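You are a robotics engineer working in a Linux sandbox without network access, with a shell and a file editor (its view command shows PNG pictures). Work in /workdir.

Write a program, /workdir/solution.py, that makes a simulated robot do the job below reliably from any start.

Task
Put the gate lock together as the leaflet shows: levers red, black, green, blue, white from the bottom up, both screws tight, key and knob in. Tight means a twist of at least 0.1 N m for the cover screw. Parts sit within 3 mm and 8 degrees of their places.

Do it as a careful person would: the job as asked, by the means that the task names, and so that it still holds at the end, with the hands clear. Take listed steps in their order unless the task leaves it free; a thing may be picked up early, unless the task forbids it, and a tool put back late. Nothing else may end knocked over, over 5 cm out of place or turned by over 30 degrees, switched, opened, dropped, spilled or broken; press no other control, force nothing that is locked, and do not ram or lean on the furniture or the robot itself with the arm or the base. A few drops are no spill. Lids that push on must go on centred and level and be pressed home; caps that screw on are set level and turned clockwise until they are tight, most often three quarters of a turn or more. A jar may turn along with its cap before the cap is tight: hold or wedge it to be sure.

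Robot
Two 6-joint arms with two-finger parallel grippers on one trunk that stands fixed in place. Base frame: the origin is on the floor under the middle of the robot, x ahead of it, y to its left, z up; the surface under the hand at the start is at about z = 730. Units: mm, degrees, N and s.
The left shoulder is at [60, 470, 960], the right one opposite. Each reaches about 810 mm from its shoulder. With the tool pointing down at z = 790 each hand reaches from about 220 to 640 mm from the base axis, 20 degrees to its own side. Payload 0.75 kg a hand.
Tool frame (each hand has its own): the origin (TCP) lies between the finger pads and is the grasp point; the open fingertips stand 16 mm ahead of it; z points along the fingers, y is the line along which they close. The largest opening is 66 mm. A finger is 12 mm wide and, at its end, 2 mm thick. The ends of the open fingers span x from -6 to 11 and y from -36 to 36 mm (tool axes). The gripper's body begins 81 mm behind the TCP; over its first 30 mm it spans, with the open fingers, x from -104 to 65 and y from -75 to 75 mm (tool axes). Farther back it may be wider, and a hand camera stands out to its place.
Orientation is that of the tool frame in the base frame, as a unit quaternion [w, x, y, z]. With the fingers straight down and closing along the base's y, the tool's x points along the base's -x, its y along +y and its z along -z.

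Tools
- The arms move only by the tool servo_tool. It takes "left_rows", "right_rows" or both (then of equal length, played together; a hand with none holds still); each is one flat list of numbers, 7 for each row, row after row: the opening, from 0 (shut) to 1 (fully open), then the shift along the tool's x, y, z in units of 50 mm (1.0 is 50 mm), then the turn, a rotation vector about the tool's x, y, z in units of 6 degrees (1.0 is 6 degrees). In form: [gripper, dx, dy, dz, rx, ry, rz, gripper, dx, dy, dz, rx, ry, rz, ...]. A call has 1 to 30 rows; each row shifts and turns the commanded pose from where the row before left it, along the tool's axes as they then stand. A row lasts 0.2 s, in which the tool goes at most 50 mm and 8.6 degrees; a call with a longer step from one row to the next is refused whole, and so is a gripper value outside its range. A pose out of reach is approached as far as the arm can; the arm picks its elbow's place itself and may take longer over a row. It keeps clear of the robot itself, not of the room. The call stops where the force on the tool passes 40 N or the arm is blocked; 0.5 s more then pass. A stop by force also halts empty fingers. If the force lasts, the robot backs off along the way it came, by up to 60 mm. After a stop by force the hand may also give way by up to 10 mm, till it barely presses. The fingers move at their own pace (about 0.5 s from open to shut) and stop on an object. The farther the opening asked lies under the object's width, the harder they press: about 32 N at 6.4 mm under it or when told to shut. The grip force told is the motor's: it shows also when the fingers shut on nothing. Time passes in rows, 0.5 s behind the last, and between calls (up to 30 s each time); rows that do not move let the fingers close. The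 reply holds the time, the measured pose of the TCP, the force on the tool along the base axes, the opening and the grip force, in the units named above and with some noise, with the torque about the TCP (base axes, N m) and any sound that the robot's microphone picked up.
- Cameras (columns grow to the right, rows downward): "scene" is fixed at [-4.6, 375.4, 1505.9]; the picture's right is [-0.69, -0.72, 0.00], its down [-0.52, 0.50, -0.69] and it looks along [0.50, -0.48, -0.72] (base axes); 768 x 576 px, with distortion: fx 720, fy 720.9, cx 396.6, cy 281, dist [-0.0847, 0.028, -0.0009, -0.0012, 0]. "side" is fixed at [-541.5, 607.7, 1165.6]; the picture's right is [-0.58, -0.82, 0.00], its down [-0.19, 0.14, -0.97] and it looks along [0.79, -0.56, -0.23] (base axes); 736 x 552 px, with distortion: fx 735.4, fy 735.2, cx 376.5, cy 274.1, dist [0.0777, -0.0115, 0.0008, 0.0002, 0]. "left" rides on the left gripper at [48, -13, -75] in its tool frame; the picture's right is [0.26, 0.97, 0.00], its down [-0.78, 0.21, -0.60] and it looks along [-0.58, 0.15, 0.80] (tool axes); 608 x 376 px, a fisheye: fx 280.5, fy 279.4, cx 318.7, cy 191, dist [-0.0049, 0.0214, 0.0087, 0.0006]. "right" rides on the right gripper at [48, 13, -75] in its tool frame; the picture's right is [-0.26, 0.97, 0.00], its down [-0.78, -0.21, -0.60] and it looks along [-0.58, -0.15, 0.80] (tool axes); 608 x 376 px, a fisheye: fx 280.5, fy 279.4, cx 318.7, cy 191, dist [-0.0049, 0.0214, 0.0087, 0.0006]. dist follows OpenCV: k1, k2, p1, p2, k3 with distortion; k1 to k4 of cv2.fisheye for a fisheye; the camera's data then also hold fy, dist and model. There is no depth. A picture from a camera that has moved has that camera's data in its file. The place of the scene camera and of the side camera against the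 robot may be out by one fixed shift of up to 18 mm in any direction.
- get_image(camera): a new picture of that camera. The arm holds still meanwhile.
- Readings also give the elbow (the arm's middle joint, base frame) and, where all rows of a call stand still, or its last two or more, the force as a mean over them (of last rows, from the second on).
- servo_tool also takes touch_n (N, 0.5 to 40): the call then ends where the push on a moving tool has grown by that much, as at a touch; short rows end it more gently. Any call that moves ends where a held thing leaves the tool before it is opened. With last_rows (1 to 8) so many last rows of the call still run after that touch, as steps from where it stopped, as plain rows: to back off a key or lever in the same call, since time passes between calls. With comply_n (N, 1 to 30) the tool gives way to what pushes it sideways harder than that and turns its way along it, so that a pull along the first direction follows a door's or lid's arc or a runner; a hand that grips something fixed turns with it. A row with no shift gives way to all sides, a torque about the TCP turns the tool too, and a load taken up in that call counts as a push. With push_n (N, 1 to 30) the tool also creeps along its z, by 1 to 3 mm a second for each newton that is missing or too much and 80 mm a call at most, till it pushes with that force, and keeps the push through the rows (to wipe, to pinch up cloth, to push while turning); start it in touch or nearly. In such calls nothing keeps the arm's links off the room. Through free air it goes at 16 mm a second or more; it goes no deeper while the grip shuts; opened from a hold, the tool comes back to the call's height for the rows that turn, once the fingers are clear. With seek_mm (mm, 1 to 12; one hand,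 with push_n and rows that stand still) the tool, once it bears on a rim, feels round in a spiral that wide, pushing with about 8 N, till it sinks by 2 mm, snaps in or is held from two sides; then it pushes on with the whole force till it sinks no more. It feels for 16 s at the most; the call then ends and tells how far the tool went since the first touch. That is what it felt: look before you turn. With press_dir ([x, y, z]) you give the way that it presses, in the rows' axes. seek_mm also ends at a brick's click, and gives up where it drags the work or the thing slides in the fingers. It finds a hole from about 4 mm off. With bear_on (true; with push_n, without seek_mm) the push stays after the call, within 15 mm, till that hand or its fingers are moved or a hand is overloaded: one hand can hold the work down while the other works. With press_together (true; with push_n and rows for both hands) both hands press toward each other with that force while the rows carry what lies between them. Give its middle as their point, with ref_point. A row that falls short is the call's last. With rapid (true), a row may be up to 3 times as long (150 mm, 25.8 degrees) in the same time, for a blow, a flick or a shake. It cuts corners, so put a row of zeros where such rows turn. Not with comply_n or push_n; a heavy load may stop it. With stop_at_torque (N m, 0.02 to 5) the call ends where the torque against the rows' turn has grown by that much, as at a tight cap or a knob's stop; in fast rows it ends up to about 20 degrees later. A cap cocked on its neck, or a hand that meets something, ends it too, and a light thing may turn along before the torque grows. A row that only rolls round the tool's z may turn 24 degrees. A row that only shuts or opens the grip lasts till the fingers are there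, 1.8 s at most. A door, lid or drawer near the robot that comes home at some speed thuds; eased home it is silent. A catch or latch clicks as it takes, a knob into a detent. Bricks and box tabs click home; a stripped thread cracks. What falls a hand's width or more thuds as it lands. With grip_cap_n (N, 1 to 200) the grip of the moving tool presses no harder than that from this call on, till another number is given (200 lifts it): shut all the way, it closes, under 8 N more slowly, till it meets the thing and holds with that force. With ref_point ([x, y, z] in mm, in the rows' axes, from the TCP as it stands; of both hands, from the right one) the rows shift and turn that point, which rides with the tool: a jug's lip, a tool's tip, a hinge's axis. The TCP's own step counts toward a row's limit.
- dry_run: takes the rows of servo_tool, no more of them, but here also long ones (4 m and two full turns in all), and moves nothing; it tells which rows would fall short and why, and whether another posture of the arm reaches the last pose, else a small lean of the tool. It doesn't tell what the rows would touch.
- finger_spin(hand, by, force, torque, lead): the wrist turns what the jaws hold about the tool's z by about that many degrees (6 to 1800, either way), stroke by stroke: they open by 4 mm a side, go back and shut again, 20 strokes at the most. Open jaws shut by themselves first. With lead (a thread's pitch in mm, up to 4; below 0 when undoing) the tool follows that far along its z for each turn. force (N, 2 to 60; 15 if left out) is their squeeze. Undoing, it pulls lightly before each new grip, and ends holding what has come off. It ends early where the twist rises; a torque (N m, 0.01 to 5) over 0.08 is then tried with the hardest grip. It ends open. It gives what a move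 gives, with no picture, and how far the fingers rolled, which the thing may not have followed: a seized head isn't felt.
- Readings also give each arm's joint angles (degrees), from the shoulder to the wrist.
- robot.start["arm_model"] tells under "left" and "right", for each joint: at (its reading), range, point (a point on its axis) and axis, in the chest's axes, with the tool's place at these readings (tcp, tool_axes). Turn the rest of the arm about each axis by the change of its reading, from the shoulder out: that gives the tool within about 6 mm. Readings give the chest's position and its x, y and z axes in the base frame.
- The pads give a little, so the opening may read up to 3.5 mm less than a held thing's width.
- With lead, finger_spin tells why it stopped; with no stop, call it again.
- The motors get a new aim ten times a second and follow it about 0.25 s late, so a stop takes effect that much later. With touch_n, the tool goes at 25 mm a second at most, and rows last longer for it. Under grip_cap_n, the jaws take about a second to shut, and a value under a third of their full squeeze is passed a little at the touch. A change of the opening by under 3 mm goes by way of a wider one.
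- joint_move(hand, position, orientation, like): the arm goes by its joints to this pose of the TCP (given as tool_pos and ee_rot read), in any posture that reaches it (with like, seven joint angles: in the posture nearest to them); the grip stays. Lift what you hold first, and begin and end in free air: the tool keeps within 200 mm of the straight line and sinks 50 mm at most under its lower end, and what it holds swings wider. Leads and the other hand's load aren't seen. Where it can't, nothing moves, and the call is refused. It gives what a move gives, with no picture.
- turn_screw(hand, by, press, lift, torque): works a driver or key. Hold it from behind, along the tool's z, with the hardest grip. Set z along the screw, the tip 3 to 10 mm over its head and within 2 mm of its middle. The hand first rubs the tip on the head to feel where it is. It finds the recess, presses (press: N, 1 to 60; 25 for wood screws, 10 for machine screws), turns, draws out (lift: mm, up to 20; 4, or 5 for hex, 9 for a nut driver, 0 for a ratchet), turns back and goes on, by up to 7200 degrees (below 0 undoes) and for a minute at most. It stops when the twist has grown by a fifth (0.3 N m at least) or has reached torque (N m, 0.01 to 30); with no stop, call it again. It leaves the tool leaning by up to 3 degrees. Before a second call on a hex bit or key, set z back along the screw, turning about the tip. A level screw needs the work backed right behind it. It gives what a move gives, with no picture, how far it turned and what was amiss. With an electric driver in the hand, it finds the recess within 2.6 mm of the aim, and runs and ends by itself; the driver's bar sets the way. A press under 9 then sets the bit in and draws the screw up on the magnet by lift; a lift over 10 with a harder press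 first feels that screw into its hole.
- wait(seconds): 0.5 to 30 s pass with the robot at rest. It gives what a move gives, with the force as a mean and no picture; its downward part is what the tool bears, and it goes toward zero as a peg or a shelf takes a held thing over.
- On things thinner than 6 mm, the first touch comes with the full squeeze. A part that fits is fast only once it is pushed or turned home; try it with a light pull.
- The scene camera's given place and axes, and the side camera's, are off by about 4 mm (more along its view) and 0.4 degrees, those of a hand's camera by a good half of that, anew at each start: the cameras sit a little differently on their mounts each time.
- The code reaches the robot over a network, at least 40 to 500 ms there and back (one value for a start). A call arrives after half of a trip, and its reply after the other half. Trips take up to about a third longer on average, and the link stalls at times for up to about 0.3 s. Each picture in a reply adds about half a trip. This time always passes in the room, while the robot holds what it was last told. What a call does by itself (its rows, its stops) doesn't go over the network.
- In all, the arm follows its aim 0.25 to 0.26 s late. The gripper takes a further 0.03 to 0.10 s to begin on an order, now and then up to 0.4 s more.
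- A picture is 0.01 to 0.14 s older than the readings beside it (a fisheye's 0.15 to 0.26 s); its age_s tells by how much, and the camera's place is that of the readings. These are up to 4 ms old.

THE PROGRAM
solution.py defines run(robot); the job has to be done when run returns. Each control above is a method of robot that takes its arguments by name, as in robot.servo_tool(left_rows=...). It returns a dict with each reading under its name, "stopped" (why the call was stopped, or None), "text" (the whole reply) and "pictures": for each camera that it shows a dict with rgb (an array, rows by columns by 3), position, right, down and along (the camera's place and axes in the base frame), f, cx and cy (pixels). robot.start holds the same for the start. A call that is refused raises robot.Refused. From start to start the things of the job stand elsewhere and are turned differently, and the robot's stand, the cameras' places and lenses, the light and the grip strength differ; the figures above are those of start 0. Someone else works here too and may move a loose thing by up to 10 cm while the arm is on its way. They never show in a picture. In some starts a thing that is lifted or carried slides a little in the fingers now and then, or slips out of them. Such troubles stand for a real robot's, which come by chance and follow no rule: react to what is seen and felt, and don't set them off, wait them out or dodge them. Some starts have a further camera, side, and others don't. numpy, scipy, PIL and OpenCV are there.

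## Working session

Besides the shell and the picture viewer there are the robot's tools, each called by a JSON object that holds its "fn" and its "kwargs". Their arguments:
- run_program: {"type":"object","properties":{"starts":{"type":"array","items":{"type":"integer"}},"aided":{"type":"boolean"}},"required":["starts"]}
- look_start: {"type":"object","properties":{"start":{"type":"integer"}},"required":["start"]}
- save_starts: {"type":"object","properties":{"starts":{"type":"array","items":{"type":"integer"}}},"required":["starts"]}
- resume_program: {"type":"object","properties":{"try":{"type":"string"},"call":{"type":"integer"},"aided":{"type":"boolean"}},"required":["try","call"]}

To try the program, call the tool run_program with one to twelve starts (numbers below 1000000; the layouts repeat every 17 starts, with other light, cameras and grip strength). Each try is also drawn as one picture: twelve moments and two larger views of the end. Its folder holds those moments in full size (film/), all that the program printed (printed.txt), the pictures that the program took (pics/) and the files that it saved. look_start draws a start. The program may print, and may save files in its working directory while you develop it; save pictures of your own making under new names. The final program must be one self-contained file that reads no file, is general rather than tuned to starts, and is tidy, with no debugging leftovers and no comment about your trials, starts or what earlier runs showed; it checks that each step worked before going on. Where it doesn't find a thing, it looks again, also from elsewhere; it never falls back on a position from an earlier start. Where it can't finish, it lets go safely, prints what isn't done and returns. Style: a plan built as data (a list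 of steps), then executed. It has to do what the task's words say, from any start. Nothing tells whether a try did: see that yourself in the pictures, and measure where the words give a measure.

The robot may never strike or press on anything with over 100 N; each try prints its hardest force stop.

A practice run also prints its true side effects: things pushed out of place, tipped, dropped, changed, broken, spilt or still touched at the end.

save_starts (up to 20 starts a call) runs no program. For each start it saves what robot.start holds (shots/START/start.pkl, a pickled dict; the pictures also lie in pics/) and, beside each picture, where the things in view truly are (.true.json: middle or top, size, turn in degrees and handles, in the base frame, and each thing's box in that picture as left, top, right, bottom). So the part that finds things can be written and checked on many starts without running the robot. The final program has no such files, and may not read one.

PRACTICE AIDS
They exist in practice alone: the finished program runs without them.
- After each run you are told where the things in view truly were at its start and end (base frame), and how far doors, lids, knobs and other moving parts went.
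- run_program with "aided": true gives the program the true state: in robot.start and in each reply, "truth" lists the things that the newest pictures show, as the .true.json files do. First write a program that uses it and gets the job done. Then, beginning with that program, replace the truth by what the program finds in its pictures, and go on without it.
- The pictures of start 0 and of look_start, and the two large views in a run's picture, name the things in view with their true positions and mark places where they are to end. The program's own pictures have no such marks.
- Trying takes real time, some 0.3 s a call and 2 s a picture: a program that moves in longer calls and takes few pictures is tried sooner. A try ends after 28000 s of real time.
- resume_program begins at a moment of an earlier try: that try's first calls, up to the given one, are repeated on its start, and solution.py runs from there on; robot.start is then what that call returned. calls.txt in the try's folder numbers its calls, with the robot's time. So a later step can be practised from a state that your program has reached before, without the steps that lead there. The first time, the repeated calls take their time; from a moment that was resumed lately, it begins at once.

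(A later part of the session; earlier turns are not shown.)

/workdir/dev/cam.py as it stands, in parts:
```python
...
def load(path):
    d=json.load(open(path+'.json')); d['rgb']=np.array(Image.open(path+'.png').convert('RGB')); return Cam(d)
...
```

```bash
cd /workdir; cat src/10_geometry.py src/20_shapes.py src/25_models.py
```

```text
"""Put the gate lock together with two arms, guided by the hand cameras.

Every thing is a small solid model that is found by its colours and then fitted to the edges in a
picture. The same fits calibrate the arms. Poses are 4x4 matrices, in mm and degrees.
"""
import itertools
import math
from dataclasses import dataclass, field

import cv2
import numpy as np
from scipy.spatial.transform import Rotation

TABLE = 730.0


# ---------------------------------------------------------------- geometry

def frame(rotation=None, position=(0, 0, 0)):
    pose = np.eye(4)
    pose[:3, 3] = position
    if rotation is not None:
        pose[:3, :3] = rotation
    return pose


def shift(x=0, y=0, z=0):
    return frame(None, (x, y, z))


def turn(axis, degrees):
    i, j = {"x": (1, 2), "y": (2, 0), "z": (0, 1)}[axis]
    c, s = math.cos(math.radians(degrees)), math.sin(math.radians(degrees))
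    pose = np.eye(4)
    pose[i, i], pose[i, j], pose[j, i], pose[j, j] = c, -s, s, c
    return pose


def inv(pose):
    return frame(pose[:3, :3].T, -pose[:3, :3].T @ pose[:3, 3])


def apply(pose, points):
    return np.asarray(points, float) @ pose[:3, :3].T + pose[:3, 3]


def twist(x):
    """The pose for a shift and a rotation vector."""
    return frame(cv2.Rodrigues(np.radians(x[3:]))[0], x[:3])


def untwist(pose):
    return np.r_[pose[:3, 3], np.degrees(Rotation.from_matrix(pose[:3, :3]).as_rotvec())]


def adjoint(pose):
    """Carries small twists from the pose's own axes into those that it is given in."""
    rotation = pose[:3, :3]
    matrix = np.zeros((6, 6))
    matrix[:3, :3] = matrix[3:, 3:] = rotation
    matrix[:3, 3:] = np.radians(np.cross(pose[:3, 3], rotation.T).T)
    return matrix


def unit(vectors):
    return vectors / (np.linalg.norm(vectors, axis=-1, keepdims=True) + 1e-12)


def angle(a, b):
    return math.degrees(math.acos(np.clip(a @ b, -1, 1)))


def heading(pose):
    return math.degrees(math.atan2(pose[1, 0], pose[0, 0]))


def rescale(value, low, high):
    """0 at low, 1 at high, clipped."""
    return np.clip((value - low) / (high - low), 0, 1)


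UP = np.array([0.0, 0.0, 1.0])
DOWN = turn("y", 180)


# ---------------------------------------------------------------- kinematics

SHOULDERS = {"left": (60, 470, 960), "right": (60, -470, 960)}
UPPER_ARM, FOREARM, HAND, ELBOW_OFFSET = 305.9, 300.0, 199.8, 11.3
JOINT_LOW = np.array([-170, -100, 28, -115, 12, -168])
JOINT_HIGH = np.array([170, 67, 140, 115, 121, 168])
JOINT_AXES = (2, 1, 1, 2, 1, 2)


def joint_frames(hand, q):
    """The frames of the six joints, then that of the tool."""
    links = (turn("z", q[0]), turn("y", q[1] + ELBOW_OFFSET),
             shift(z=UPPER_ARM) @ turn("y", q[2] - ELBOW_OFFSET), turn("z", q[3]),
             shift(z=FOREARM) @ turn("y", q[4]), turn("z", q[5]), shift(z=HAND))
    return list(itertools.accumulate(links, np.matmul, initial=shift(*SHOULDERS[hand])))[1:]


def forward(hand, q):
    return joint_frames(hand, q)[-1]


def wrist_reach(hand, pose):
    """The wrist's place as seen from the shoulder."""
    return pose[:3, 3] - HAND * pose[:3, 2] - SHOULDERS[hand]


def inverse(hand, pose):
    """Joint angles, elbow up; the arm is stretched toward a pose that lies too far."""
    wrist = wrist_reach(hand, pose)
    d = np.clip(np.linalg.norm(wrist), 50, UPPER_ARM + FOREARM - 0.01)
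    base = math.degrees(math.atan2(wrist[1], wrist[0]))
    lean = angle(unit(wrist), UP)
    upper = lean - math.degrees(math.acos((UPPER_ARM**2 + d * d - FOREARM**2) / (2 * UPPER_ARM * d)))
    lower = lean + math.degrees(math.acos((FOREARM**2 + d * d - UPPER_ARM**2) / (2 * FOREARM * d)))
    m = (turn("z", base) @ turn("y", lower))[:3, :3].T @ pose[:3, :3]
    return np.array([base, upper - ELBOW_OFFSET, lower - upper + ELBOW_OFFSET,
                     math.degrees(math.atan2(m[1, 2], m[0, 2])), angle(m[:, 2], UP),
                     math.degrees(math.atan2(m[2, 1], -m[2, 0]))])


def joint_margin(hand, pose):
    """How many degrees the nearest joint limit is off; below zero where the pose is out of reach."""
    q = inverse(hand, pose)
    return min(np.min(q - JOINT_LOW), np.min(JOINT_HIGH - q))


# ---------------------------------------------------------------- solid models

def circle(x, y, radius, sides):
    a = np.arange(sides) * 2 * np.pi / sides
    radius *= 1 + (np.pi / sides) ** 2 / 3
    return np.c_[x + radius * np.cos(a), y + radius * np.sin(a)]


def prism(outline, z0, z1):
    return np.array([np.c_[outline, np.full(len(outline), z)] for z in (z0, z1)], float)


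def box(x0, x1, y0, y1, z0, z1):
    return prism([(x0, y0), (x1, y0), (x1, y1), (x0, y1)], z0, z1)


def lathe(profile, x=0, y=0, sides=16):
    return np.array([np.c_[circle(x, y, r, sides), np.full(sides, z)] for r, z in profile])


def rod(x, y, radius, z0, z1, sides=16):
    return lathe([(radius, z0), (radius, z1)], x, y, sides)


def area_normal(ring):
    return np.cross(ring - ring[0], np.roll(ring, -1, 0) - ring[0]).sum(0)


class Shape:
    """Pieces, each a stack of rings and a kind: a material, "hole", "pit" or a flat "mark"."""

    def __init__(self, pieces, step=2.0):
        self.pieces = pieces
        lines, faces = [], []
        for rings, kind in pieces:
            if area_normal(rings[0]) @ (rings[-1] - rings[0]).mean(0) < 0:
                rings = rings[:, ::-1]
            lines += self._lines(rings, kind)
            faces += self._faces(rings, kind)
        self.triangles, self.normals, self.signs, self.kinds = map(np.array, zip(*faces))
        start, end, first, second, marked = map(np.array, zip(*lines))
        lengths = np.linalg.norm(end - start, axis=1)
        counts = np.maximum(1, np.round(lengths / step)).astype(int)
        line = np.repeat(np.arange(len(counts)), counts)
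        along = np.concatenate([(np.arange(n) + 0.5) / n for n in counts])
        self.points = start[line] + (end - start)[line] * along[:, None]
        self.tangents = unit(end - start)[line]
        self.lengths = (lengths / counts)[line]
        self.sides = first[line], second[line]
        self.sharp = (((first * second).sum(1) < 0.8) | marked)[line]
        solids = [rings for rings, kind in pieces if kind not in ("hole", "pit", "mark")]
        self.corners = np.concatenate([rings.reshape(-1, 3) for rings in solids])
        self.middle = (self.corners.min(0) + self.corners.max(0)) / 2
        self.radius = np.linalg.norm(self.corners - self.middle, axis=1).max()
        self.blocks = np.array([self._block(rings) for rings in solids])

    @staticmethod
    def _normals(rings, kind):
        """Outward normals of the bottom cap, the side faces and the top cap."""
        following = np.roll(rings, -1, 1)
        sides = unit(np.cross(following[1:] - rings[:-1], rings[1:] - following[:-1]))
        top, bottom = unit(area_normal(rings[-1])), -unit(area_normal(rings[0]))
        return top if kind == "pit" else bottom, -sides if kind in ("hole", "pit") else sides, top

    def _lines(self, rings, kind):
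        bottom, sides, top = self._normals(rings, kind)
        levels, n = rings.shape[:2]
        if kind == "mark":
            return [(rings[-1, j - 1], rings[-1, j], top, top, True) for j in range(n)]
        normals = np.concatenate([np.tile(bottom, (1, n, 1)), sides, np.tile(top, (1, n, 1))])
        return ([(rings[i, j], rings[i, (j + 1) % n], normals[i, j], normals[i + 1, j], False)
                 for i in range(levels) for j in range(n)]
                + [(rings[i, j], rings[i + 1, j], sides[i, j - 1], sides[i, j], False)
                   for i in range(levels - 1) for j in range(n)])

    def _faces(self, rings, kind):
        """Triangles with a sign: the caps of holes and pits cancel the faces that they lie in."""
        if kind == "mark":
            return []
        bottom, sides, top = self._normals(rings, kind)
        levels, n = rings.shape[:2]
        faces = []
        for i, j in itertools.product(range(levels - 1), range(n)):
            a, b, c, d = rings[i, j], rings[i, (j + 1) % n], rings[i + 1, (j + 1) % n], rings[i + 1, j]
            faces += [((a, b, c), sides[i, j], 1, kind), ((a, c, d), sides[i, j], 1, kind)]
        for ring, normal, cut in ((rings[0], bottom, kind == "hole"), (rings[-1], top, kind in ("hole", "pit"))):
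            areas = np.cross(ring[1:-1] - ring[0], ring[2:] - ring[0]) @ top
            faces += [((ring[0], ring[j], ring[j + 1]), normal, np.sign(area) * (-1 if cut else 1), kind)
                      for j, area in enumerate(areas, 1) if abs(area) > 1e-6]
        return faces

    @staticmethod
    def _block(rings):
        """A box around a piece (middle, half size, radius of its upright edges) for clearances."""
        low, high = rings.min((0, 1)), rings.max((0, 1))
        half = (high - low) / 2
        return np.r_[(low + high) / 2, half, half[0] if abs(half[0] - half[1]) < 0.01 < rings.shape[1] - 8 else 0]

    def hits(self, eye, points):
        """Which faces, of those that are turned to the eye, lie between it and each point."""
        facing = np.flatnonzero(((eye - self.triangles[:, 0]) * self.normals).sum(1) > 0)
        corners = self.triangles[facing] - eye
        planes = np.cross(corners, np.roll(corners, -1, 1))
        volume = (planes[:, 0] * corners[:, 2]).sum(1)
        planes = (planes * np.sign(volume)[:, None, None]).astype(np.float32)
        rays = (points - eye - 0.7 * unit(points - eye) + (3e-4, 6e-4, 1e-4)).astype(np.float32)
        a, b, c = (rays @ planes[:, k].T for k in range(3))
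        return facing, (a > 0) & (b > 0) & (c > 0) & (a + b + c > np.abs(volume).astype(np.float32))

    def hides(self, eye, points):
        facing, crossed = self.hits(eye, points)
        return crossed @ self.signs[facing].astype(np.float32) > 0.5

    def seen_edges(self, eye):
        view = unit(eye - self.points)
        a, b = ((view * normals).sum(1) for normals in self.sides)
        index = np.flatnonzero(np.where(self.sharp, (a > 0.03) | (b > 0.03), a * b < 0))
        return index[~self.hides(eye, self.points[index] + 0.15 * (self.sides[0] + self.sides[1])[index])]

    def distance(self, points):
        """Rough distance of each point from the solid, below zero inside."""
        rounding = self.blocks[:, 6]
        d = np.abs(points[:, None] - self.blocks[:, :3]) - self.blocks[:, 3:6]
        dx, dy, dz = d[..., 0] + rounding, d[..., 1] + rounding, d[..., 2]
        flat = np.hypot(np.maximum(dx, 0), np.maximum(dy, 0)) + np.minimum(np.maximum(dx, dy), 0) - rounding
        return (np.hypot(np.maximum(flat, 0), np.maximum(dz, 0)) + np.minimum(np.maximum(flat, dz), 0)).min(1)


# The origin of each model lies in its bottom face. The case's x points to the end with the gaps.

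CASE = Shape([
    (box(-85, 85, -60, -56, 0, 29), "dark"), (box(-85, 85, 56, 60, 0, 29), "dark"),
    (box(-85, -81, -56, 56, 0, 29), "dark"), (box(-81, 85, -56, 56, 0, 4), "dark"),
    (box(81, 85, -56, -16, 4, 29), "dark"), (box(81, 85, 12, 35, 4, 29), "dark"),
    (box(81, 85, 54.6, 56, 4, 29), "dark"),
    (rod(-68, 43, 7.6, 4, 29), "dark"), (rod(-68, 43, 2.6, 12, 29, 12), "pit"),
    (rod(66, -43, 7.6, 4, 29), "dark"), (rod(66, -43, 2.6, 12, 29, 12), "pit"),
    (lathe([(3.9, 4), (3.9, 35), (2.7, 37)], -40, -2), "dark"), (rod(2, -36, 1.9, 4, 27, 12), "dark"),
    (lathe([(3, 4), (3, 34.5), (1.8, 36.5)], 66, 23, 12), "dark"), (rod(-18, 32, 12, 0.6, 4, 24), "pit"),
    (box(-48, -44.7, 24.4, 55.5, 4, 14), "dark"), (box(10.5, 30, 41.7, 44.8, 4, 14), "dark")], 2.5)

BOLT = Shape([
    (box(22, 78, -12.7, 12.7, 0, 24.5), "steel"), (box(-78, 22, -11.8, 11.8, 0, 3.5), "steel"),
    (box(-75, -47.4, -5, 5, 0, 3.5), "hole"), (box(-20.8, -15.2, -2.8, 2.8, 3.5, 23.5), "steel")])

LATCH = Shape([
    (prism([(30, 0), (72, 0), (72, 4), (57.6, 23.5), (30, 23.5)], -8.75, 8.75)[..., [0, 2, 1]], "steel"),
    (box(-72, 30, 2, 9.4, 0, 11), "steel"), (box(-72, -64.5, -21.4, 2, 0, 17), "steel")])

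RING = Shape([(rod(0, 0, 9.2, 0, 9, 20), "brass"), (rod(0, 0, 2.75, 0, 9, 12), "hole")], 1.0)

FOLLOWER = Shape([
    (rod(0, 0, 10.2, 0, 24.5, 24), "brass"), (box(-4.3, 4.3, -4.3, 4.3, 0, 24.5), "hole"),
    (box(-16.2, -8.4, -10.5, 10.5, 6.2, 16.3), "brass")], 1.2)

KEYHOLE = np.r_[np.roll(circle(2, -36.3, 6.1, 12), 2, 0)[:-1], [(-1.1, -54.5), (5.1, -54.5)]]
COVER = Shape([
    (box(-85, 85, -60, 60, 0, 2.6), "dark"), (lathe([(16, 2.6), (16, 9.3), (13.1, 12.7)], -18, 32, 24), "brass"),
    (rod(-18, 32, 6.05, 0, 12.7), "hole"), (prism(KEYHOLE, 0, 2.6), "hole"),
    (rod(-68, 43, 3.4, 0, 2.6, 12), "hole"), (rod(66, -43, 3.4, 0, 2.6, 12), "hole"),
    (rod(-40, -2, 4.55, 0, 2.6, 12), "hole"), (rod(66, 23, 3.7, 0, 2.6, 12), "hole")])

SCREW = Shape([(rod(0, 0, 2.8, 0, 20, 12), "steel"), (lathe([(5.5, 20), (5.5, 22.5), (4.6, 24)]), "steel")], 0.8)

KEY = Shape([
    (rod(0, 68, 17.8, -3, 3, 24)[..., [2, 0, 1]], "steel"), (rod(0, 68, 14, -3, 3, 24)[..., [2, 0, 1]], "hole"),
    (rod(0, 0, 4.5, 0, 51), "steel")], 1.5)

KNOB = Shape([
    (box(-4, 4, -4, 4, 0, 32), "steel"), (rod(0, 0, 10.5, 32, 48), "brass"),
    (lathe([(12, 47), (19, 50), (23, 55), (23, 58), (18, 69), (10, 75)], sides=24), "brass")], 1.5)

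LEVER_THICKNESS = 3.6


def lever(colour, belly, gate):
    """The origin lies in the pivot hole; the belly and the gate in the window differ by colour."""
    low, high = gate - 3.6, gate + 3.6
    body = [(-11, -15), (22.3, -15), (34.1, -15 - belly), (50.1, -15 - belly), (61.5, -15), (66, -15), (66, 15),
            (-11, 15)]
    window = [(30.1, -11.6), (38, -11.6), (38, low), (48.1, low), (48.1, -11.6), (56, -11.6), (56, 5.7),
              (48.1, 5.7), (48.1, high), (38, high), (38, 5.7), (30.1, 5.7)]
    top = LEVER_THICKNESS
    return Shape([(prism(body, 0, top), "brass"), (rod(0, 0, 4.6, 0, top), "hole"), (prism(window, 0, top), "hole"),
                  (box(8.1, 25.9, -15, 15, top, top + 0.05), "mark")], 1.5)


def finger_pieces(side, grow=0.0):
    """One finger, its tip on the tool's middle plane: a wedge, a knuckle and a base."""
    g = grow
    wedge = np.array([[(22.8 + g, 7.3 - g, -57), (23.3 + g, 32.8 + g, -57), (-21.6 - g, 32.8 + g, -57),
                       (-27.6 - g, 7.3 - g, -57)],
                      [(8.8 + g, -g, 16 + g), (8.8 + g, 1.5 + g, 16 + g), (-1.2 - g, 1.5 + g, 16 + g),
                       (-1.2 - g, -g, 16 + g)]])
    knuckle = rod(18.8, -49.9, 8.8 + g, 7.3 - g, 25.7 + g, 20)[..., [0, 2, 1]]
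    window = np.array([[(2.5, 1.75 + y, -1.6), (11, 6.1 + y, -45), (-13.3, 6.1 + y, -45)] for y in (0.01, -0.01)])
    pieces = [(wedge, "dark"), (knuckle, "dark"), (box(-22, 23, 7, 34, -90, -57), "dark"), (window, "mark")]
    return [(rings * (1, side, 1), kind) for rings, kind in pieces]


FINGERS = {side: Shape(finger_pieces(side), 1.5) for side in (-1, 1)}
FINGER_SHADOWS = {side: Shape(finger_pieces(side, 1.0)[:3], 50) for side in (-1, 1)}


def finger_pair(width):
    """The edges of both fingers that stand out well in the hand's own picture."""
    shape = Shape([(rings + (0, side * width / 2, 0), kind) for side in (-1, 1) for rings, kind in finger_pieces(side)],
                  1.5)
    x, z = shape.points[:, 0], shape.points[:, 2]
    shape.lengths = shape.lengths * ((z > -36) | ((z > -50) & (x < -15)) | ((z > -57) & (x > 24)))
    return shape
```

```bash
cd /workdir; cat src/30_vision.py src/50_arm.py; cat dev/x1.py
```

```text
# ---------------------------------------------------------------- pictures and edge fitting

def sample(image, pixels):
    pixels = pixels.astype(np.float32)
    return cv2.remap(image, pixels[..., 0], pixels[..., 1], cv2.INTER_LINEAR, borderMode=cv2.BORDER_REPLICATE)


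class Picture:
    """A fisheye picture from a hand, with the arm's state when it was taken."""

    def __init__(self, arm, data):
        self.arm, self.q, self.width = arm, arm.q.copy(), arm.width
        self.rgb = data["rgb"]
        self.focal, self.centre = np.array([data["f"], data["fy"]]), np.array([data["cx"], data["cy"]])
        self.distortion = data["dist"]
        self.image = cv2.GaussianBlur(np.sqrt(self.rgb.astype(np.float32) + 6) * 16, (0, 0), 0.6)
        self.responses = None
        self.update()

    def update(self):
        """Take over the arm's newest calibration."""
        self.tool = self.arm.true_pose(self.q)
        self.pose = self.tool @ self.arm.mount
        self.eye = self.pose[:3, 3]

    def project(self, points):
        local = (points - self.eye) @ self.pose[:3, :3]
        radius = np.hypot(local[..., 0], local[..., 1]) + 1e-9
        theta = np.arctan2(radius, local[..., 2])
        t, (k1, k2, k3, k4) = theta * theta, self.distortion
        scale = theta * (1 + t * (k1 + t * (k2 + t * (k3 + t * k4)))) / radius
        return local[..., :2] * scale[..., None] * self.focal + self.centre

    def rays(self, pixels):
        flat = (pixels - self.centre) / self.focal
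        radius = np.linalg.norm(flat, axis=-1) + 1e-9
        grid = np.linspace(0, 1.4, 60)
        theta = np.interp(radius, grid * np.polyval([*self.distortion[::-1], 1], grid * grid), grid)
        local = np.concatenate([flat * (np.sin(theta) / radius)[..., None], np.cos(theta)[..., None]], -1)
        return local @ self.pose[:3, :3].T

    def inside(self, pixels):
        height, width = self.rgb.shape[:2]
        u, v = pixels[..., 0], pixels[..., 1]
        return (u > 3) & (u < width - 4) & (v > 3) & (v < height - 4) & (np.hypot(u - width / 2, v - height / 2) < 295)

    def fingers(self):
        return [(FINGER_SHADOWS[side], self.tool @ shift(y=side * self.width / 2)) for side in (-1, 1)]

    def hidden(self, points, solids):
        """Which points lie behind one of the (shape, pose) pairs."""
        covered = np.zeros(len(points), bool)
        for shape, pose in solids:
            eye, local = apply(inv(pose), self.eye), apply(inv(pose), points)
            rays, middle = unit(local - eye), shape.middle - eye
            near = ~covered & (np.linalg.norm(np.cross(rays, middle), axis=1) < shape.radius)
            if near.any():
                covered[near] = shape.hides(eye, local[near])
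        return covered

    def outline(self, shape, pose, solids):
        """The visible edge points of a shape: in space, in the picture, their normals and their weights."""
        index = shape.seen_edges(apply(inv(pose), self.eye))
        index = index[(shape.lengths[index] > 0) & self.inside(self.project(apply(pose, shape.points[index])))]
        index = index[~self.hidden(apply(pose, shape.points[index]), solids)]
        points = apply(pose, shape.points[index])
        pixels = self.project(points)
        along = (self.project(points + 0.1 * shape.tangents[index] @ pose[:3, :3].T) - pixels) * 10
        weights = np.minimum(np.linalg.norm(along, axis=1) * shape.lengths[index], 4)
        return points, pixels, unit(along)[:, ::-1] * (1, -1), weights

    def gradients(self, points, pivot):
        """How the points move in the picture with a twist about the pivot: n x 2 x 6."""
        pixels = self.project(points)
        moves = np.stack([(self.project(points + 0.01 * axis) - pixels) * 100 for axis in pivot[:3, :3].T], -1)
        return np.concatenate([moves, np.radians(np.cross(apply(inv(pivot), points)[:, None], moves))], -1)

    def nearest_edges(self, pixels, normals, reach):
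        """For each point, how far along its normal the likeliest edge lies, and how clear it is."""
        steps = np.arange(-reach - 1.5, reach + 1.51, 0.5)
        lines = pixels[:, None] + normals[:, None] * steps[:, None]
        along = normals[:, None, ::-1] * (1, -1)
        profile = sum(sample(self.image, lines + k * along) for k in (-1, 0, 1)) / 3
        slope = np.linalg.norm(profile[:, 2:] - profile[:, :-2], axis=2) / math.sqrt(3)
        before, here, after, steps = slope[:, :-2], slope[:, 1:-1], slope[:, 2:], steps[2:-2]
        peak = (here >= after) & (here > before) & (here > 1.25)
        best = (peak * (here / (here + 5)) ** 2 * np.exp(-0.5 * (steps / (0.6 * reach)) ** 2)).argmax(1)
        at = np.arange(len(pixels)), best
        a, b, c = before[at], here[at], after[at]
        return steps[best] + 0.5 * np.clip(0.5 * (a - c) / (a - 2 * b + c - 1e-6), -1, 1), peak[at] * b * b / (b * b + 6)

    def edge_response(self, level):
        """Edge strength in twelve directions, spread widely (level 0) to not at all (level 2)."""
        if self.responses is None:
            gx, gy = (cv2.Sobel(self.image, cv2.CV_32F, *d, scale=1 / 8) for d in ((1, 0), (0, 1)))
            mean = np.full((1, 3), 1 / 3)
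            cos, sin = cv2.transform(gx * gx - gy * gy, mean), cv2.transform(2 * gx * gy, mean)
            size = cv2.magnitude(cos, sin) + 1e-6
            maps = [np.maximum(cos * math.cos(a) + sin * math.sin(a), 0) ** 2 / (size * (size + 9))
                    for a in np.arange(12) * np.pi / 6]
            self.responses = [np.stack([cv2.GaussianBlur(cv2.dilate(m, np.ones((r + 1, r + 1))), (0, 0), 0.5 + r / 2)
                                        for m in maps]) for r in (4, 2, 0)]
        return self.responses[level]


@dataclass
class Fit:
    pose: np.ndarray
    score: float = 0.0              # share of the model's visible edges that the pictures bear out
    support: float = 0.0            # their length in pixels
    information: np.ndarray = None  # about the pivot


@dataclass
class Guess:
    """A shape at a pose that may be off by sigma (mm, degrees) in the pivot's axes."""
    shape: Shape
    pose: np.ndarray
    pivot: np.ndarray
    sigma: tuple
    solids: list = field(default_factory=list)
    behind_fingers: bool = True

    def moved(self, x):
        return self.pivot @ twist(x) @ inv(self.pivot) @ self.pose

    def outline(self, picture, x):
        solids = self.solids + (picture.fingers() if self.behind_fingers else [])
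        return picture.outline(self.shape, self.moved(x), solids)

    def refine(self, pictures, x=np.zeros(6), reaches=(4, 3, 2, 2)):
        """Pull the model's edges onto the nearest ones in the pictures."""
        prior = np.diag(1 / np.array(self.sigma, float) ** 2)
        for reach in reaches:
            rows = []
            for picture in pictures:
                points, pixels, normals, lengths = self.outline(picture, x)
                if len(points) >= 8:
                    pivot = frame(self.pivot[:3, :3], apply(self.pivot, x[:3]))
                    slopes = np.einsum("nk,nkj->nj", normals, picture.gradients(points, pivot))
                    rows.append((slopes, lengths, *picture.nearest_edges(pixels, normals, reach)))
            if not rows:
                return Fit(self.pose)
            slopes, lengths, offsets, clarity = map(np.concatenate, zip(*rows))
            step = np.zeros(6)
            for width in (0.7, 0.45, 0.3):
                misfit = (offsets - slopes @ step) / (width * reach)
                weights = clarity * lengths * (2 / reach / (1 + misfit**2)) ** 2
                information = slopes.T @ (slopes * weights[:, None])
                step = np.linalg.solve(information + prior, slopes.T @ (weights * offsets) - prior @ x)
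            x = np.r_[x[:3] + step[:3], untwist(twist(step) @ twist(x))[3:]]
        support = clarity * lengths @ np.exp(-0.5 * ((offsets - slopes @ step) / 0.6) ** 2)
        return Fit(self.moved(x), support / lengths.sum(), support, information)

    def search(self, pictures, tries=2000, keep=3):
        """Try many poses around the guess against the edge maps, and refine the best few."""
        random, sigma = np.random.default_rng(0), np.array(self.sigma, float)
        views, metric = [], np.zeros((6, 6))
        for picture in pictures:
            points, pixels, normals, lengths = self.outline(picture, np.zeros(6))
            if len(points) >= 8:
                some = random.permutation(len(points))[:max(60, 160 // len(pictures))]
                moves, normals = picture.gradients(points[some], self.pivot), normals[some]
                direction = np.round(np.arctan2(normals[:, 1], normals[:, 0]) * 12 / np.pi).astype(int) % 12
                views.append((picture, pixels[some] + 0.5, moves, direction, lengths[some] * len(points) / len(some)))
                slopes = np.einsum("nk,nkj->nj", normals, moves)
                metric += slopes.T @ slopes / len(some)
        if not views:
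            return Fit(self.pose)
        metric /= len(views)

        def rate(xs, level):
            total = 0
            for picture, pixels, moves, direction, lengths in views:
                response = picture.edge_response(level)
                u, v = (np.clip(pixels[:, k] + xs @ moves[:, k].T, 0, response.shape[2 - k] - 1).astype(int)
                        for k in (0, 1))
                total = total + response[direction, v, u] @ lengths
            return total / sum(view[4].sum() for view in views) - 0.004 * ((xs / sigma) ** 2).sum(1)

        xs = random.normal(size=(tries, 6)) * sigma
        xs[0] = 0
        xs = xs[np.argsort(-rate(xs, 0))[:40]]
        for level, spread in ((0, 3), (0, 2), (1, 1.5), (1, 1), (2, 0.6)):
            scatter = np.linalg.cholesky(np.linalg.inv(metric * 3 / spread**2 + np.diag(2 / sigma**2)))
            near = xs[:, None] + random.normal(size=(len(xs), 40, 6)) @ scatter.T
            near[:, 0] = xs
            rates = rate(near.reshape(-1, 6), level).reshape(len(xs), -1)
            xs = near[np.arange(len(xs)), rates.argmax(1)][np.argsort(-rates.max(1))]
        distinct = []
        for x in xs:
            if all((x - other) @ metric @ (x - other) > 2 for other in distinct):
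                distinct.append(x)
        return max((self.refine(pictures, x) for x in distinct[:keep]), key=lambda fit: fit.score)


# ---------------------------------------------------------------- the arms

OPENING = 66.0
FRICTION = np.array([0.1, 0.8, 0.45, 0.2, 0.25, 0.1])   # how far each joint trails its aim
SAG = np.array([0.0, 1.0, 0.8, 0.3, 0.3, 0.0])          # how far it hangs below it, for a unit of load
# Unknown errors of an arm: joint zeros, give under load, the camera's seat and the shoulder's place.
ERROR_SIGMA = np.r_[1.5, 1.5, 1.5, 3, 3, 3, 0.01, 0.6, 0.6, 1, 1, 0.01, 0.4, 0.4, 0.4, 0.2, 0.2, 0.2, 2, 2, 2]


def joint_twists(hand, q):
    """The twist that a degree of each joint gives (6 x 6, base axes), and the weight that each bears."""
    frames = joint_frames(hand, q)
    axes = np.array([f[:3, k] for f, k in zip(frames, JOINT_AXES)])
    places = np.array([f[:3, 3] for f in frames[:6]])
    masses = ((1, 0.35, places[2]), (3, 0.35, places[4]), (5, 0.8, apply(frames[6], (0, 0, -120))))
    levers = sum(mass * (np.arange(6) <= last)[:, None] * (place - places) for last, mass, place in masses)
    load = (np.cross(levers, -UP) * axes).sum(1) / 600
    return np.r_[np.radians(np.cross(places, axes)).T, axes.T], load


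class Arm:
    """One arm. Joint angles are as the readings tell them; poses are true ones, after calibration."""

    def __init__(self, robot, hand):
        self.robot, self.hand = robot, hand
        self.errors = np.zeros(len(ERROR_SIGMA))
        self.read(robot.start)
        self.given_mount = inv(forward(hand, self.q)) @ self.camera_pose(robot.start["pictures"][hand])
        self.mount = self.given_mount
        self.opening = OPENING
        self.direction = np.zeros(6)
        self.lag = np.c_[FRICTION, -SAG, np.zeros(6)]
        self.lag_covariance = np.array([np.diag([f / 3, 0.3, 0.2]) ** 2 for f in FRICTION])
        self.aim = self.aim_for(self.q, self.direction)
        self.held = None

    @staticmethod
    def camera_pose(data):
        axes = Rotation.from_matrix(np.array([data["right"], data["down"], data["along"]]).T)
        return frame(axes.as_matrix(), data["position"])

    def read(self, reply):
        w, x, y, z = reply[self.hand + "_ee_rot"]
        pose = frame(Rotation.from_quat([x, y, z, w]).as_matrix(), reply[self.hand + "_tool_pos"])
        self.q = inverse(self.hand, pose)
        self.width = reply[self.hand + "_width"]
        self.force = np.array(reply[self.hand + "_force"])
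        self.reply = reply

    def look(self):
        data = self.robot.get_image(camera=self.hand)["pictures"][self.hand]
        self.q = inverse(self.hand, self.camera_pose(data) @ inv(self.given_mount))
        return Picture(self, data)

    def true_pose(self, q):
        e = self.errors
        bent = q + e[:6] + e[6:12] * joint_twists(self.hand, q)[1]
        return shift(*e[18:]) @ forward(self.hand, bent) @ twist(e[12:18])

    def error_twists(self, q):
        """The twist of the tool that each of the errors gives, in base axes."""
        twists, load = joint_twists(self.hand, q)
        return np.c_[twists, twists * load, adjoint(self.true_pose(q)), np.eye(6)[:, :3]]

    @property
    def pose(self):
        return self.true_pose(self.q)

    def joints(self, pose):
        e = self.errors
        bent = inverse(self.hand, shift(*-e[18:]) @ pose @ inv(twist(e[12:18])))
        q = bent - e[:6]
        for _ in range(2):
            q = bent - e[:6] - e[6:12] * joint_twists(self.hand, q)[1]
        return q

    def lag_terms(self, q, direction):
        return np.c_[direction, joint_twists(self.hand, q)[1], np.ones(6)]

    def aim_for(self, q, direction):
        """The aim that brings the soft joints to q, coming from the given directions."""
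        return q + (self.lag * self.lag_terms(q, direction)).sum(1)

    def learn_lag(self, travelled, moving):
        """A Kalman filter for each joint on its friction, sag and offset."""
        terms = self.lag_terms(self.q, self.direction)
        self.lag_covariance += np.diag([0.02, 0, 0.15]) ** 2 * min(1.0, 0.1 + travelled / 20)
        for k in np.flatnonzero(moving):
            spread = self.lag_covariance[k] @ terms[k]
            gain = spread / (terms[k] @ spread + 0.04**2)
            self.lag[k] += gain * np.clip(self.aim[k] - self.q[k] - self.lag[k] @ terms[k], -1, 1)
            self.lag_covariance[k] -= np.outer(gain, spread)

    def send(self, aims, rest=0, **options):
        """Play joint aims as rows of the tool. Returns why the robot stopped, or None."""
        rows = []
        for aim in aims:
            step = untwist(inv(forward(self.hand, self.aim)) @ forward(self.hand, aim))
            rows.append([self.opening / OPENING, *step[:3] / 50, *step[3:] / 6])
            self.aim = aim
        rows += [[self.opening / OPENING] + [0] * 6] * rest
        for k in range(0, len(rows), 30):
            flat = [float(value) for row in rows[k:k + 30] for value in row]
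            self.read(self.robot.servo_tool(**{self.hand + "_rows": flat}, **options))
            if self.reply["stopped"]:
                self.aim = self.aim_for(self.q, self.direction)
                break
        return self.reply["stopped"]

    def follow(self, path, pace=45, free=True, rest=0, **options):
        """Go through joint angles at pace mm a row, taking up each joint's friction where it turns back."""
        start, q, aims = self.q, self.q, []
        run = np.zeros(6)
        for goal in path:
            change = goal - q
            direction = np.where(np.abs(change) > 0.05, np.sign(change), self.direction)
            run = np.where(direction == self.direction, run, 0) + change
            self.direction = direction
            aims += self.rows_between(aims[-1] if aims else self.aim, q, goal, pace)
            q = goal
        stopped = self.send(aims, rest, **options)
        if free and not stopped:
            self.learn_lag(np.abs(self.q - start).max(), (run + self.q - q) * self.direction > 0.08)
        return stopped

    def rows_between(self, aim, start, goal, pace):
        poses = [forward(self.hand, q) for q in (start, goal)]
        count = max(1, math.ceil(np.linalg.norm(poses[1][:3, 3] - poses[0][:3, 3]) / pace - 0.01))
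        first, last = self.aim_for(start, self.direction), self.aim_for(goal, self.direction)
        while True:
            aims = list(np.linspace(first, last, count + 1)[1:])
            poses = [forward(self.hand, q) for q in [aim] + aims]
            steps = np.array([untwist(inv(a) @ b) for a, b in zip(poses, poses[1:])])
            over = np.maximum(np.linalg.norm(steps[:, :3], axis=1) / 49, np.linalg.norm(steps[:, 3:], axis=1) / 8.5)
            if over.max() <= 1:
                return aims
            if count > 8 * over[1:].sum() + 8:
                middle = (aim + first) / 2
                return [middle] + self.rows_between(middle, start, goal, pace)
            count += 1

    def line(self, *poses, **options):
        """Move along straight lines through the poses."""
        path, here = [], self.pose
        for pose in poses:
            step = untwist(inv(here) @ pose)
            count = max(1, math.ceil(np.linalg.norm(step[:3]) / 40))
            path += [self.joints(here @ twist(step * k / count)) for k in range(1, count + 1)]
            here = pose
        return self.follow(path, **options)

    def grip(self, opening):
        self.opening = float(np.clip(opening, 0, OPENING))
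        return self.send([], rest=1)
import pickle
def run(robot):
    np.set_printoptions(precision=2,suppress=True,linewidth=200)
    A={h:Arm(robot,h) for h in SHOULDERS}
    rng=np.random.default_rng(1); log=[]
    def rep(a,goal,tag):
        e=a.pose[:3,3]-goal[:3,3]; r=untwist(inv(goal)@a.pose)[3:]
        print(tag,e,r,'dq',a.q-a.joints(goal),'dir',a.direction,round(a.reply['time'],1),a.reply['stopped'] or '')
        log.append((tag,a.hand,a.q.copy(),a.aim.copy(),a.direction.copy(),a.joints(goal),a.force))
    for h,spots in (('right',[(450,-120,-90),(400,-400,0),(420,-60,90)]),('left',[(420,100,-90),(350,0,0)])):
        a=A[h]
        for x,y,yaw in spots:
            G=shift(x,y,850)@turn('z',yaw)@DOWN
            a.follow([a.joints(shift(z=70)@G),a.joints(G)],rest=1); rep(a,G,'arrive')
            for k in range(3):
                G=shift(*rng.normal(size=2)*2,-6)@G
                a.line(G,pace=10); rep(a,G,' step')
                a.line(G,pace=10); rep(a,G,'  again')
            for dz in (4,4,20):
                G=shift(z=dz)@G; a.line(G,pace=10); rep(a,G,' up')
            a.line(shift(z=70)@G)
        print(a.lag)
        a.follow([a.joints(shift(400,SHOULDERS[h][1],950)@DOWN)])
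    pickle.dump(log,open('log.pkl','wb'))
```

View /workdir/start0/pics/000_scene.png

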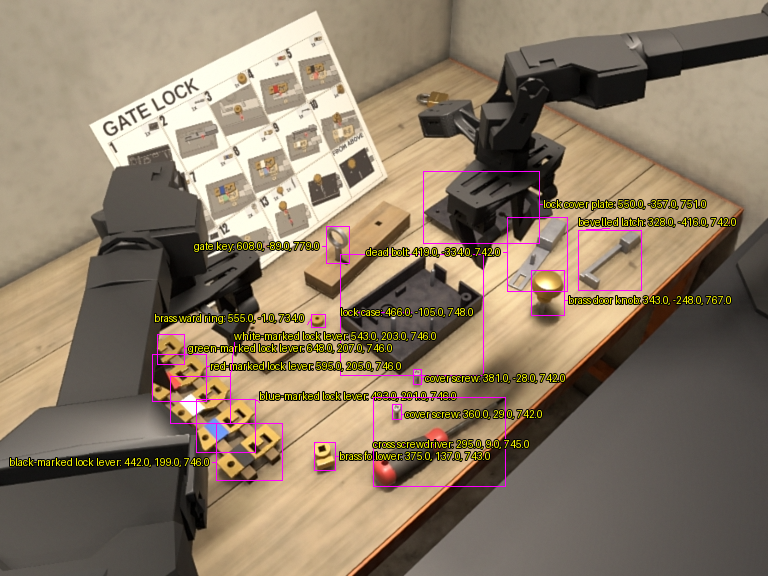

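```bash
cd /workdir; python3 -c "
import pickle
s=pickle.load(open('shots/2/start.pkl','rb'))
for h in ('left','right','scene'):
    print({k:v for k,v in s['pictures'][h].items() if k!='rgb'})
print([k for k in s])
"; cat dev/s1.py; cat dev/shape.py | head -80; cat shots/2/pics/000_scene.true.json | head -c 3000
```

```text
{'position': array([ 289.3,   95.5, 1115.1]), 'right': array([-0.2538,  0.9672,  0.0145]), 'down': array([0.7814, 0.1962, 0.5924]), 'along': array([ 0.5701,  0.1617, -0.8056]), 'f': 280.5, 'cx': 318.7, 'cy': 191.0, 'fy': 279.4, 'dist': array([-0.0049,  0.0214,  0.0087,  0.0006]), 'model': 'fisheye', 'age_s': 0.171}
{'position': array([ 330.2, -164.3, 1083.3]), 'right': array([ 0.2517,  0.9677, -0.0135]), 'down': array([ 0.7825, -0.1953,  0.5912]), 'along': array([ 0.5694, -0.1593, -0.8065]), 'f': 280.5, 'cx': 318.7, 'cy': 191.0, 'fy': 279.4, 'dist': array([-0.0049,  0.0214,  0.0087,  0.0006]), 'model': 'fisheye', 'age_s': 0.212}
{'position': array([ 648.1,  263. , 1613.6]), 'right': array([-0.9072,  0.4207,  0.    ]), 'down': array([ 0.3717,  0.8014, -0.4686]), 'along': array([-0.1971, -0.4251, -0.8834]), 'f': 579.6, 'cx': 396.6, 'cy': 281.0, 'fy': 580.3, 'dist': array([-0.0847,  0.028 , -0.0009, -0.0012,  0.    ]), 'model': 'radial', 'age_s': 0.055}
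['stopped', 'text', 'time', 'left_tool_pos', 'left_ee_rot', 'left_force', 'left_wrist_torque', 'left_width', 'left_finger_force', 'left_joint angles', 'left_elbow', 'right_tool_pos', 'right_ee_rot', 'right_force', 'right_wrist_torque', 'right_width', 'right_finger_force', 'right_joint angles', 'right_elbow', 'chest position', 'chest axes', 'pictures', 'arm_model']
from lock import *
import pickle,glob,json
np.set_printoptions(precision=2,suppress=True,linewidth=200)
class Rb: pass
rb=Rb(); rb.start=pickle.load(open('../shots/0/start.pkl','rb'))
d=rb.start['pictures']['left']; print({k:v for k,v in d.items() if k!='rgb'}, rb.start['left_ee_rot'],rb.start['left_joint angles'])
for s in range(17):
    st=pickle.load(open(f'../shots/{s}/start.pkl','rb')); print(s,st['left_tool_pos'],st['right_tool_pos'],end=' | ')
A={h:Arm(rb,h) for h in SHOULDERS}
X,Y=np.meshgrid(np.arange(230,731,25),np.arange(-680,401,30)); P=np.c_[X.ravel(),Y.ravel(),np.full(X.size,745)].astype(float)
w=np.where((P[:,1]>-420)&(P[:,1]<340),1,.4)*np.where((P[:,1]<-420)&(P[:,0]>660),.2,1)
C=[];Q=[]
for h in A:
    a=A[h]; pic=Picture(a,rb.start['pictures'][h])
    for x,y,z,yaw,lean in itertools.product(range(300,561,50),range(-560,400,60),(960,),range(-90,91,30),(-15,0,15)):
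        G=shift(x,y,z)@turn('z',yaw)@turn('y',-lean)@DOWN
        if joint_margin(h,G)<6 or (h=='left' and y<-20): continue
        pic.q=inverse(h,G); pic.update(); u=pic.project(P); ok=pic.inside(u)&~pic.hidden(P,pic.fingers())
        r=np.linalg.norm(P-pic.eye,axis=1); cos=(pic.eye[2]-745)/r
        C.append((h,x,y,z,yaw,lean)); Q.append(ok*rescale(r/np.sqrt(cos),620,360))
Q=np.array(Q); print(len(C))
def val(S): return (w*(1-np.exp(-1.5*S))).sum(-1)/w.sum()
rng=np.random.default_rng(0)
for n in (6,7,8):
  best=None
  for rep in range(12):
    S=list(rng.integers(len(C),size=n))
    for it in range(4):
        for k in range(n):
            base=Q[S].sum(0)-Q[S[k]]; S[k]=int(val(base+Q).argmax())
    v=val(Q[S].sum(0))
    if best is None or v>best[0]: best=v,sorted(S)
  print(n,round(best[0],3),[C[k] for k in best[1]],(Q[best[1]].sum(0)[w==1]<.5).mean())
import numpy as np, cv2
from scipy.spatial.transform import Rotation as Rot
def unit(v): return v/(np.linalg.norm(v,axis=-1,keepdims=True)+1e-12)
def circle(x,y,r,n=20):
    a=np.arange(n)*2*np.pi/n; r=r*(1+0.33*(np.pi/n)**2)
    return np.c_[x+r*np.cos(a),y+r*np.sin(a)]
def rect(x0,x1,y0,y1): return np.array([[x0,y0],[x1,y0],[x1,y1],[x0,y1]],float)
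def prism(poly,z0,z1):
    poly=np.asarray(poly,float); return np.array([np.c_[poly,np.full(len(poly),z)] for z in (z0,z1)])
def box(x0,x1,y0,y1,z0,z1): return prism(rect(x0,x1,y0,y1),z0,z1)
def lathe(prof,x=0,y=0,n=20): return np.array([np.c_[circle(x,y,r,n),np.full(n,z)] for r,z in prof])
def rod(x,y,r,z0,z1,n=16): return lathe([(r,z0),(r,z1)],x,y,n)
class Shape:
    """solids: (rings, kind, material); kind: solid, hole (through), pit (blind), mark"""
    def __init__(s,solids,step=2.0,counts=None):
        tri=[];tn=[];tw=[];E=[];tm=[]
        for si,(rings,kind,mat) in enumerate(solids):
            rings=np.asarray(rings,float); m,k=rings.shape[:2]; nx=np.roll(rings,-1,1)
            sg=1 if kind in('solid','mark') else -1
            side=unit(np.cross(nx[1:]-rings[:-1],rings[1:]-nx[:-1]))*sg
            c0,c1=rings[0].mean(0),rings[-1].mean(0)
            up=unit(np.cross(rings[-1]-c1,nx[-1]-c1).sum(0)); dn=-unit(np.cross(rings[0]-c0,nx[0]-c0).sum(0))
            if kind=='pit': dn=up
            nn=np.concatenate([np.tile(dn,(1,k,1)),side,np.tile(up,(1,k,1))])
            for i in range(m):
                if kind=='mark' and i==0: continue
                for j in range(k): E.append((rings[i,j],nx[i,j],nn[i,j] if kind!='mark' else up,nn[i+1,j],kind=='mark',si))
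            if kind=='mark': continue
            for i in range(m-1):
                for j in range(k):
                    E.append((rings[i,j],rings[i+1,j],side[i,j-1],side[i,j],False,si))
                    tri+=[(rings[i,j],nx[i,j],nx[i+1,j]),(rings[i,j],nx[i+1,j],rings[i+1,j])]; tn+=[side[i,j]]*2; tw+=[1,1]; tm+=[si]*2
            for i,nrm,w in((0,dn,-1 if kind=='hole' else 1),(-1,up,sg)):
                for j in range(1,k-1):
                    t=(rings[i,0],rings[i,j],rings[i,j+1]); a=np.cross(t[1]-t[0],t[2]-t[0])@up
                    if abs(a)>1e-6: tri.append(t); tn.append(nrm); tw.append(w*np.sign(a)); tm.append(si)
        s.tri=np.array(tri);s.tn=np.array(tn);s.tw=np.array(tw,np.float32);s.tm=np.array(tm);s.solids=solids
        A,B,N1,N2,mark,si=[np.array(x) for x in zip(*E)]
        ln=np.linalg.norm(B-A,axis=1)
        s.counts=np.maximum(1,np.round(ln/step)).astype(int) if counts is None else counts
        e=np.repeat(np.arange(len(A)),s.counts); f=np.concatenate([(np.arange(n)+.5)/n for n in s.counts])
        s.P=A[e]+(B-A)[e]*f[:,None]; s.T=unit(B-A)[e]; s.N1=N1[e]; s.N2=N2[e]; s.len=(ln/s.counts)[e]; s.si=si[e]
        s.sharp=((N1*N2).sum(1)<0.8)[e]|mark[e]
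    def hides(s,eye,P,gap=0.7):
        f=((eye-s.tri[:,0])*s.tn).sum(1)>0; t=s.tri[f]-eye
        c=np.cross(t,np.roll(t,-1,1)); det=(c[:,0]*t[:,2]).sum(1); c=(c*np.sign(det)[:,None,None]).astype(np.float32)
        d=P-eye; L=np.linalg.norm(d,axis=1,keepdims=True); d=(d*(1-gap/L)+1e-3*np.array([.31,.57,.13])).astype(np.float32)
        a,b,g=d@c[:,0].T,d@c[:,1].T,d@c[:,2].T
        return (((a>0)&(b>0)&(g>0)&(a+b+g>np.abs(det)))@s.tw[f])>0.5
    def seen(s,eye):
        v=unit(eye-s.P); a,b=(v*s.N1).sum(1),(v*s.N2).sum(1)
        i=np.flatnonzero(np.where(s.sharp,(a>0.03)|(b>0.03),a*b<0))
        q=s.P[i]+0.15*(s.N1[i]+s.N2[i])
        return i[~s.hides(eye,q)]
def T4(R=None,p=(0,0,0)):
    T=np.eye(4); T[:3,3]=p
    if R is not None: T[:3,:3]=R
    return T
def inv(T): return T4(T[:3,:3].T,-T[:3,:3].T@T[:3,3])
def app(T,P): return np.asarray(P,float)@T[:3,:3].T+T[:3,3]
def twist(x): return T4(Rot.from_rotvec(np.radians(x[3:])).as_matrix(),x[:3])
def untwist(T): return np.r_[T[:3,3],np.degrees(Rot.from_matrix(T[:3,:3]).as_rotvec())]
def prep(rgb): return cv2.GaussianBlur(np.sqrt(rgb.astype(np.float32)+6)*16,(0,0),0.6)
def sample(im,uv): return cv2.remap(im,uv[...,0].astype(np.float32),uv[...,1].astype(np.float32),cv2.INTER_LINEAR,borderMode=cv2.BORDER_REPLICATE)
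def outline(cam,T,sh,mask=None,others=()):
    """T: part in camera frame"""
    i=sh.seen(inv(T)[:3,3]); P=app(T,sh.P[i])
    for o,To in others:
        k=~o.hides(inv(To)[:3,3],app(inv(To),P)); i=i[k];P=P[k]
    u=cam.px(P); d=cam.px(P+0.2*sh.T[i]@T[:3,:3].T)-u; w=np.linalg.norm(d,axis=1)*5*sh.len[i]; t=unit(d)
    H,W=cam.rgb.shape[:2]
    k=(u[:,0]>3)&(u[:,0]<W-4)&(u[:,1]>3)&(u[:,1]<H-4)
    if mask is not None: k[k]=~mask[u[k,1].round().astype(int),u[k,0].round().astype(int)]
    return i[k],u[k],np.c_[t[k,1],-t[k,0]],np.minimum(w[k],4)
def edges(im,u,n,W,gmin=2.5):
    st=0.5; o=np.arange(-W-1.5,W+1.51,st); t=np.c_[-n[:,1],n[:,0]]
    uv=u[:,None]+n[:,None]*o[None,:,None]
    v=(sample(im,uv)+sample(im,uv+t[:,None])+sample(im,uv-t[:,None]))/3
    g=np.linalg.norm(v[:,2:]-v[:,:-2],axis=2)/1.732; o=o[1:-1]
    m=g[:,1:-1]; pk=(m>=g[:,2:])&(m>g[:,:-2])
{"time_s": 0.0, "things": [{"name": "lock case", "centre": [452.0, -247.0, 748.0], "size": [170.0, 120.0, 37.0], "yaw": -85.0, "tilt": 0, "foot_top_z": [730.0, 767.0], "box": [326, 191, 432, 298]}, {"name": "dead bolt", "centre": [414.0, -476.0, 742.0], "size": [156.0, 26.0, 25.0], "yaw": -87.0, "tilt": 0, "foot_top_z": [730.0, 755.0], "box": [325, 114, 371, 181]}, {"name": "brass ward ring", "centre": [482.0, -25.0, 734.0], "size": [19.0, 19.0, 9.0], "yaw": 95.0, "tilt": 0, "foot_top_z": [730.0, 739.0], "box": [411, 352, 423, 364]}, {"name": "red-marked lock lever", "centre": [499.0, 45.0, 746.0], "size": [77.0, 36.0, 4.0], "yaw": -92.0, "tilt": 0, "foot_top_z": [744.0, 748.0], "box": [407, 374, 445, 425]}, {"name": "black-marked lock lever", "centre": [345.0, 51.0, 746.0], "size": [77.0, 32.0, 4.0], "yaw": -92.0, "tilt": 0, "foot_top_z": [744.0, 748.0], "box": [495, 338, 534, 387]}, {"name": "green-marked lock lever",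 "centre": [552.0, 43.0, 746.0], "size": [77.0, 34.0, 4.0], "yaw": -92.0, "tilt": 0, "foot_top_z": [744.0, 748.0], "box": [377, 386, 414, 438]}, {"name": "blue-marked lock lever", "centre": [396.0, 49.0, 746.0], "size": [77.0, 33.0, 4.0], "yaw": -92.0, "tilt": 0, "foot_top_z": [744.0, 748.0], "box": [466, 349, 505, 399]}, {"name": "white-marked lock lever", "centre": [446.0, 47.0, 746.0], "size": [77.0, 38.0, 4.0], "yaw": -92.0, "tilt": 0, "foot_top_z": [744.0, 748.0], "box": [437, 361, 475, 412]}, {"name": "bevelled latch", "centre": [331.0, -428.0, 742.0], "size": [144.0, 32.0, 24.0], "yaw": -70.0, "tilt": 0, "foot_top_z": [730.0, 754.0], "box": [379, 144, 428, 179]}, {"name": "brass follower", "centre": [580.0, 161.0, 743.0], "size": [27.0, 22.0, 25.0], "yaw": 154.0, "tilt": 0, "foot_top_z": [730.0, 755.0], "box": [403, 484, 422, 500]}, {"name": "lock cover plate", "centre": [541.0, -464.0, 751.0], "size": [170.0, 120.0, 15.0], "yaw": 89.0, "tilt": 0, "foot_top_z": [744.0, 759.0], "box": [246, 132, 334, 216]}, {"name": "gate key", "centre": [575.0, -180.0, 779.0], "size": [10.0, 36.0, 86.0], "yaw": -90.0, "tilt": 0, "foot_top_z": [736.0, 822.0], "box": [313, 275, 335, 299]}, {"name": "brass door knob", "centre": [469.0, -94.0, 767.0], "size": [46.0, 46.0, 75.0], "yaw": 91.0, "tilt": 0, "foot_top_z": [730.0, 805.0], "box": [392, 292, 421, 323]}, {"name": "cover screw", "centre": [300.0, 173.0, 742.0], "size": [11.0, 11.0, 24.0], "yaw": -153.0, "tilt": 0, "foot_top_z": [730.0, 754.0], "box": [574, 412, 584, 421]}, {"name": "cover screw", "centre": [652.0, -315.0, 742.0], "size": [11.0, 11.0, 24.0], "yaw": -19.0, "tilt": 0, "foot_top_z": [730.0, 754.0], "box": [255, 249, 262, 259]}, {"name": "cross screwdriver", "centre": [319.0, -235.0, 745.0], "size": [204.0, 34.0, 31.0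], "yaw": -99.0, "tilt": 0, "foot_top_z": [730.0, 761.0], "handles": [[328.0, -179.0, 745.0]], "box": [429, 181, 473, 271]}]}
```

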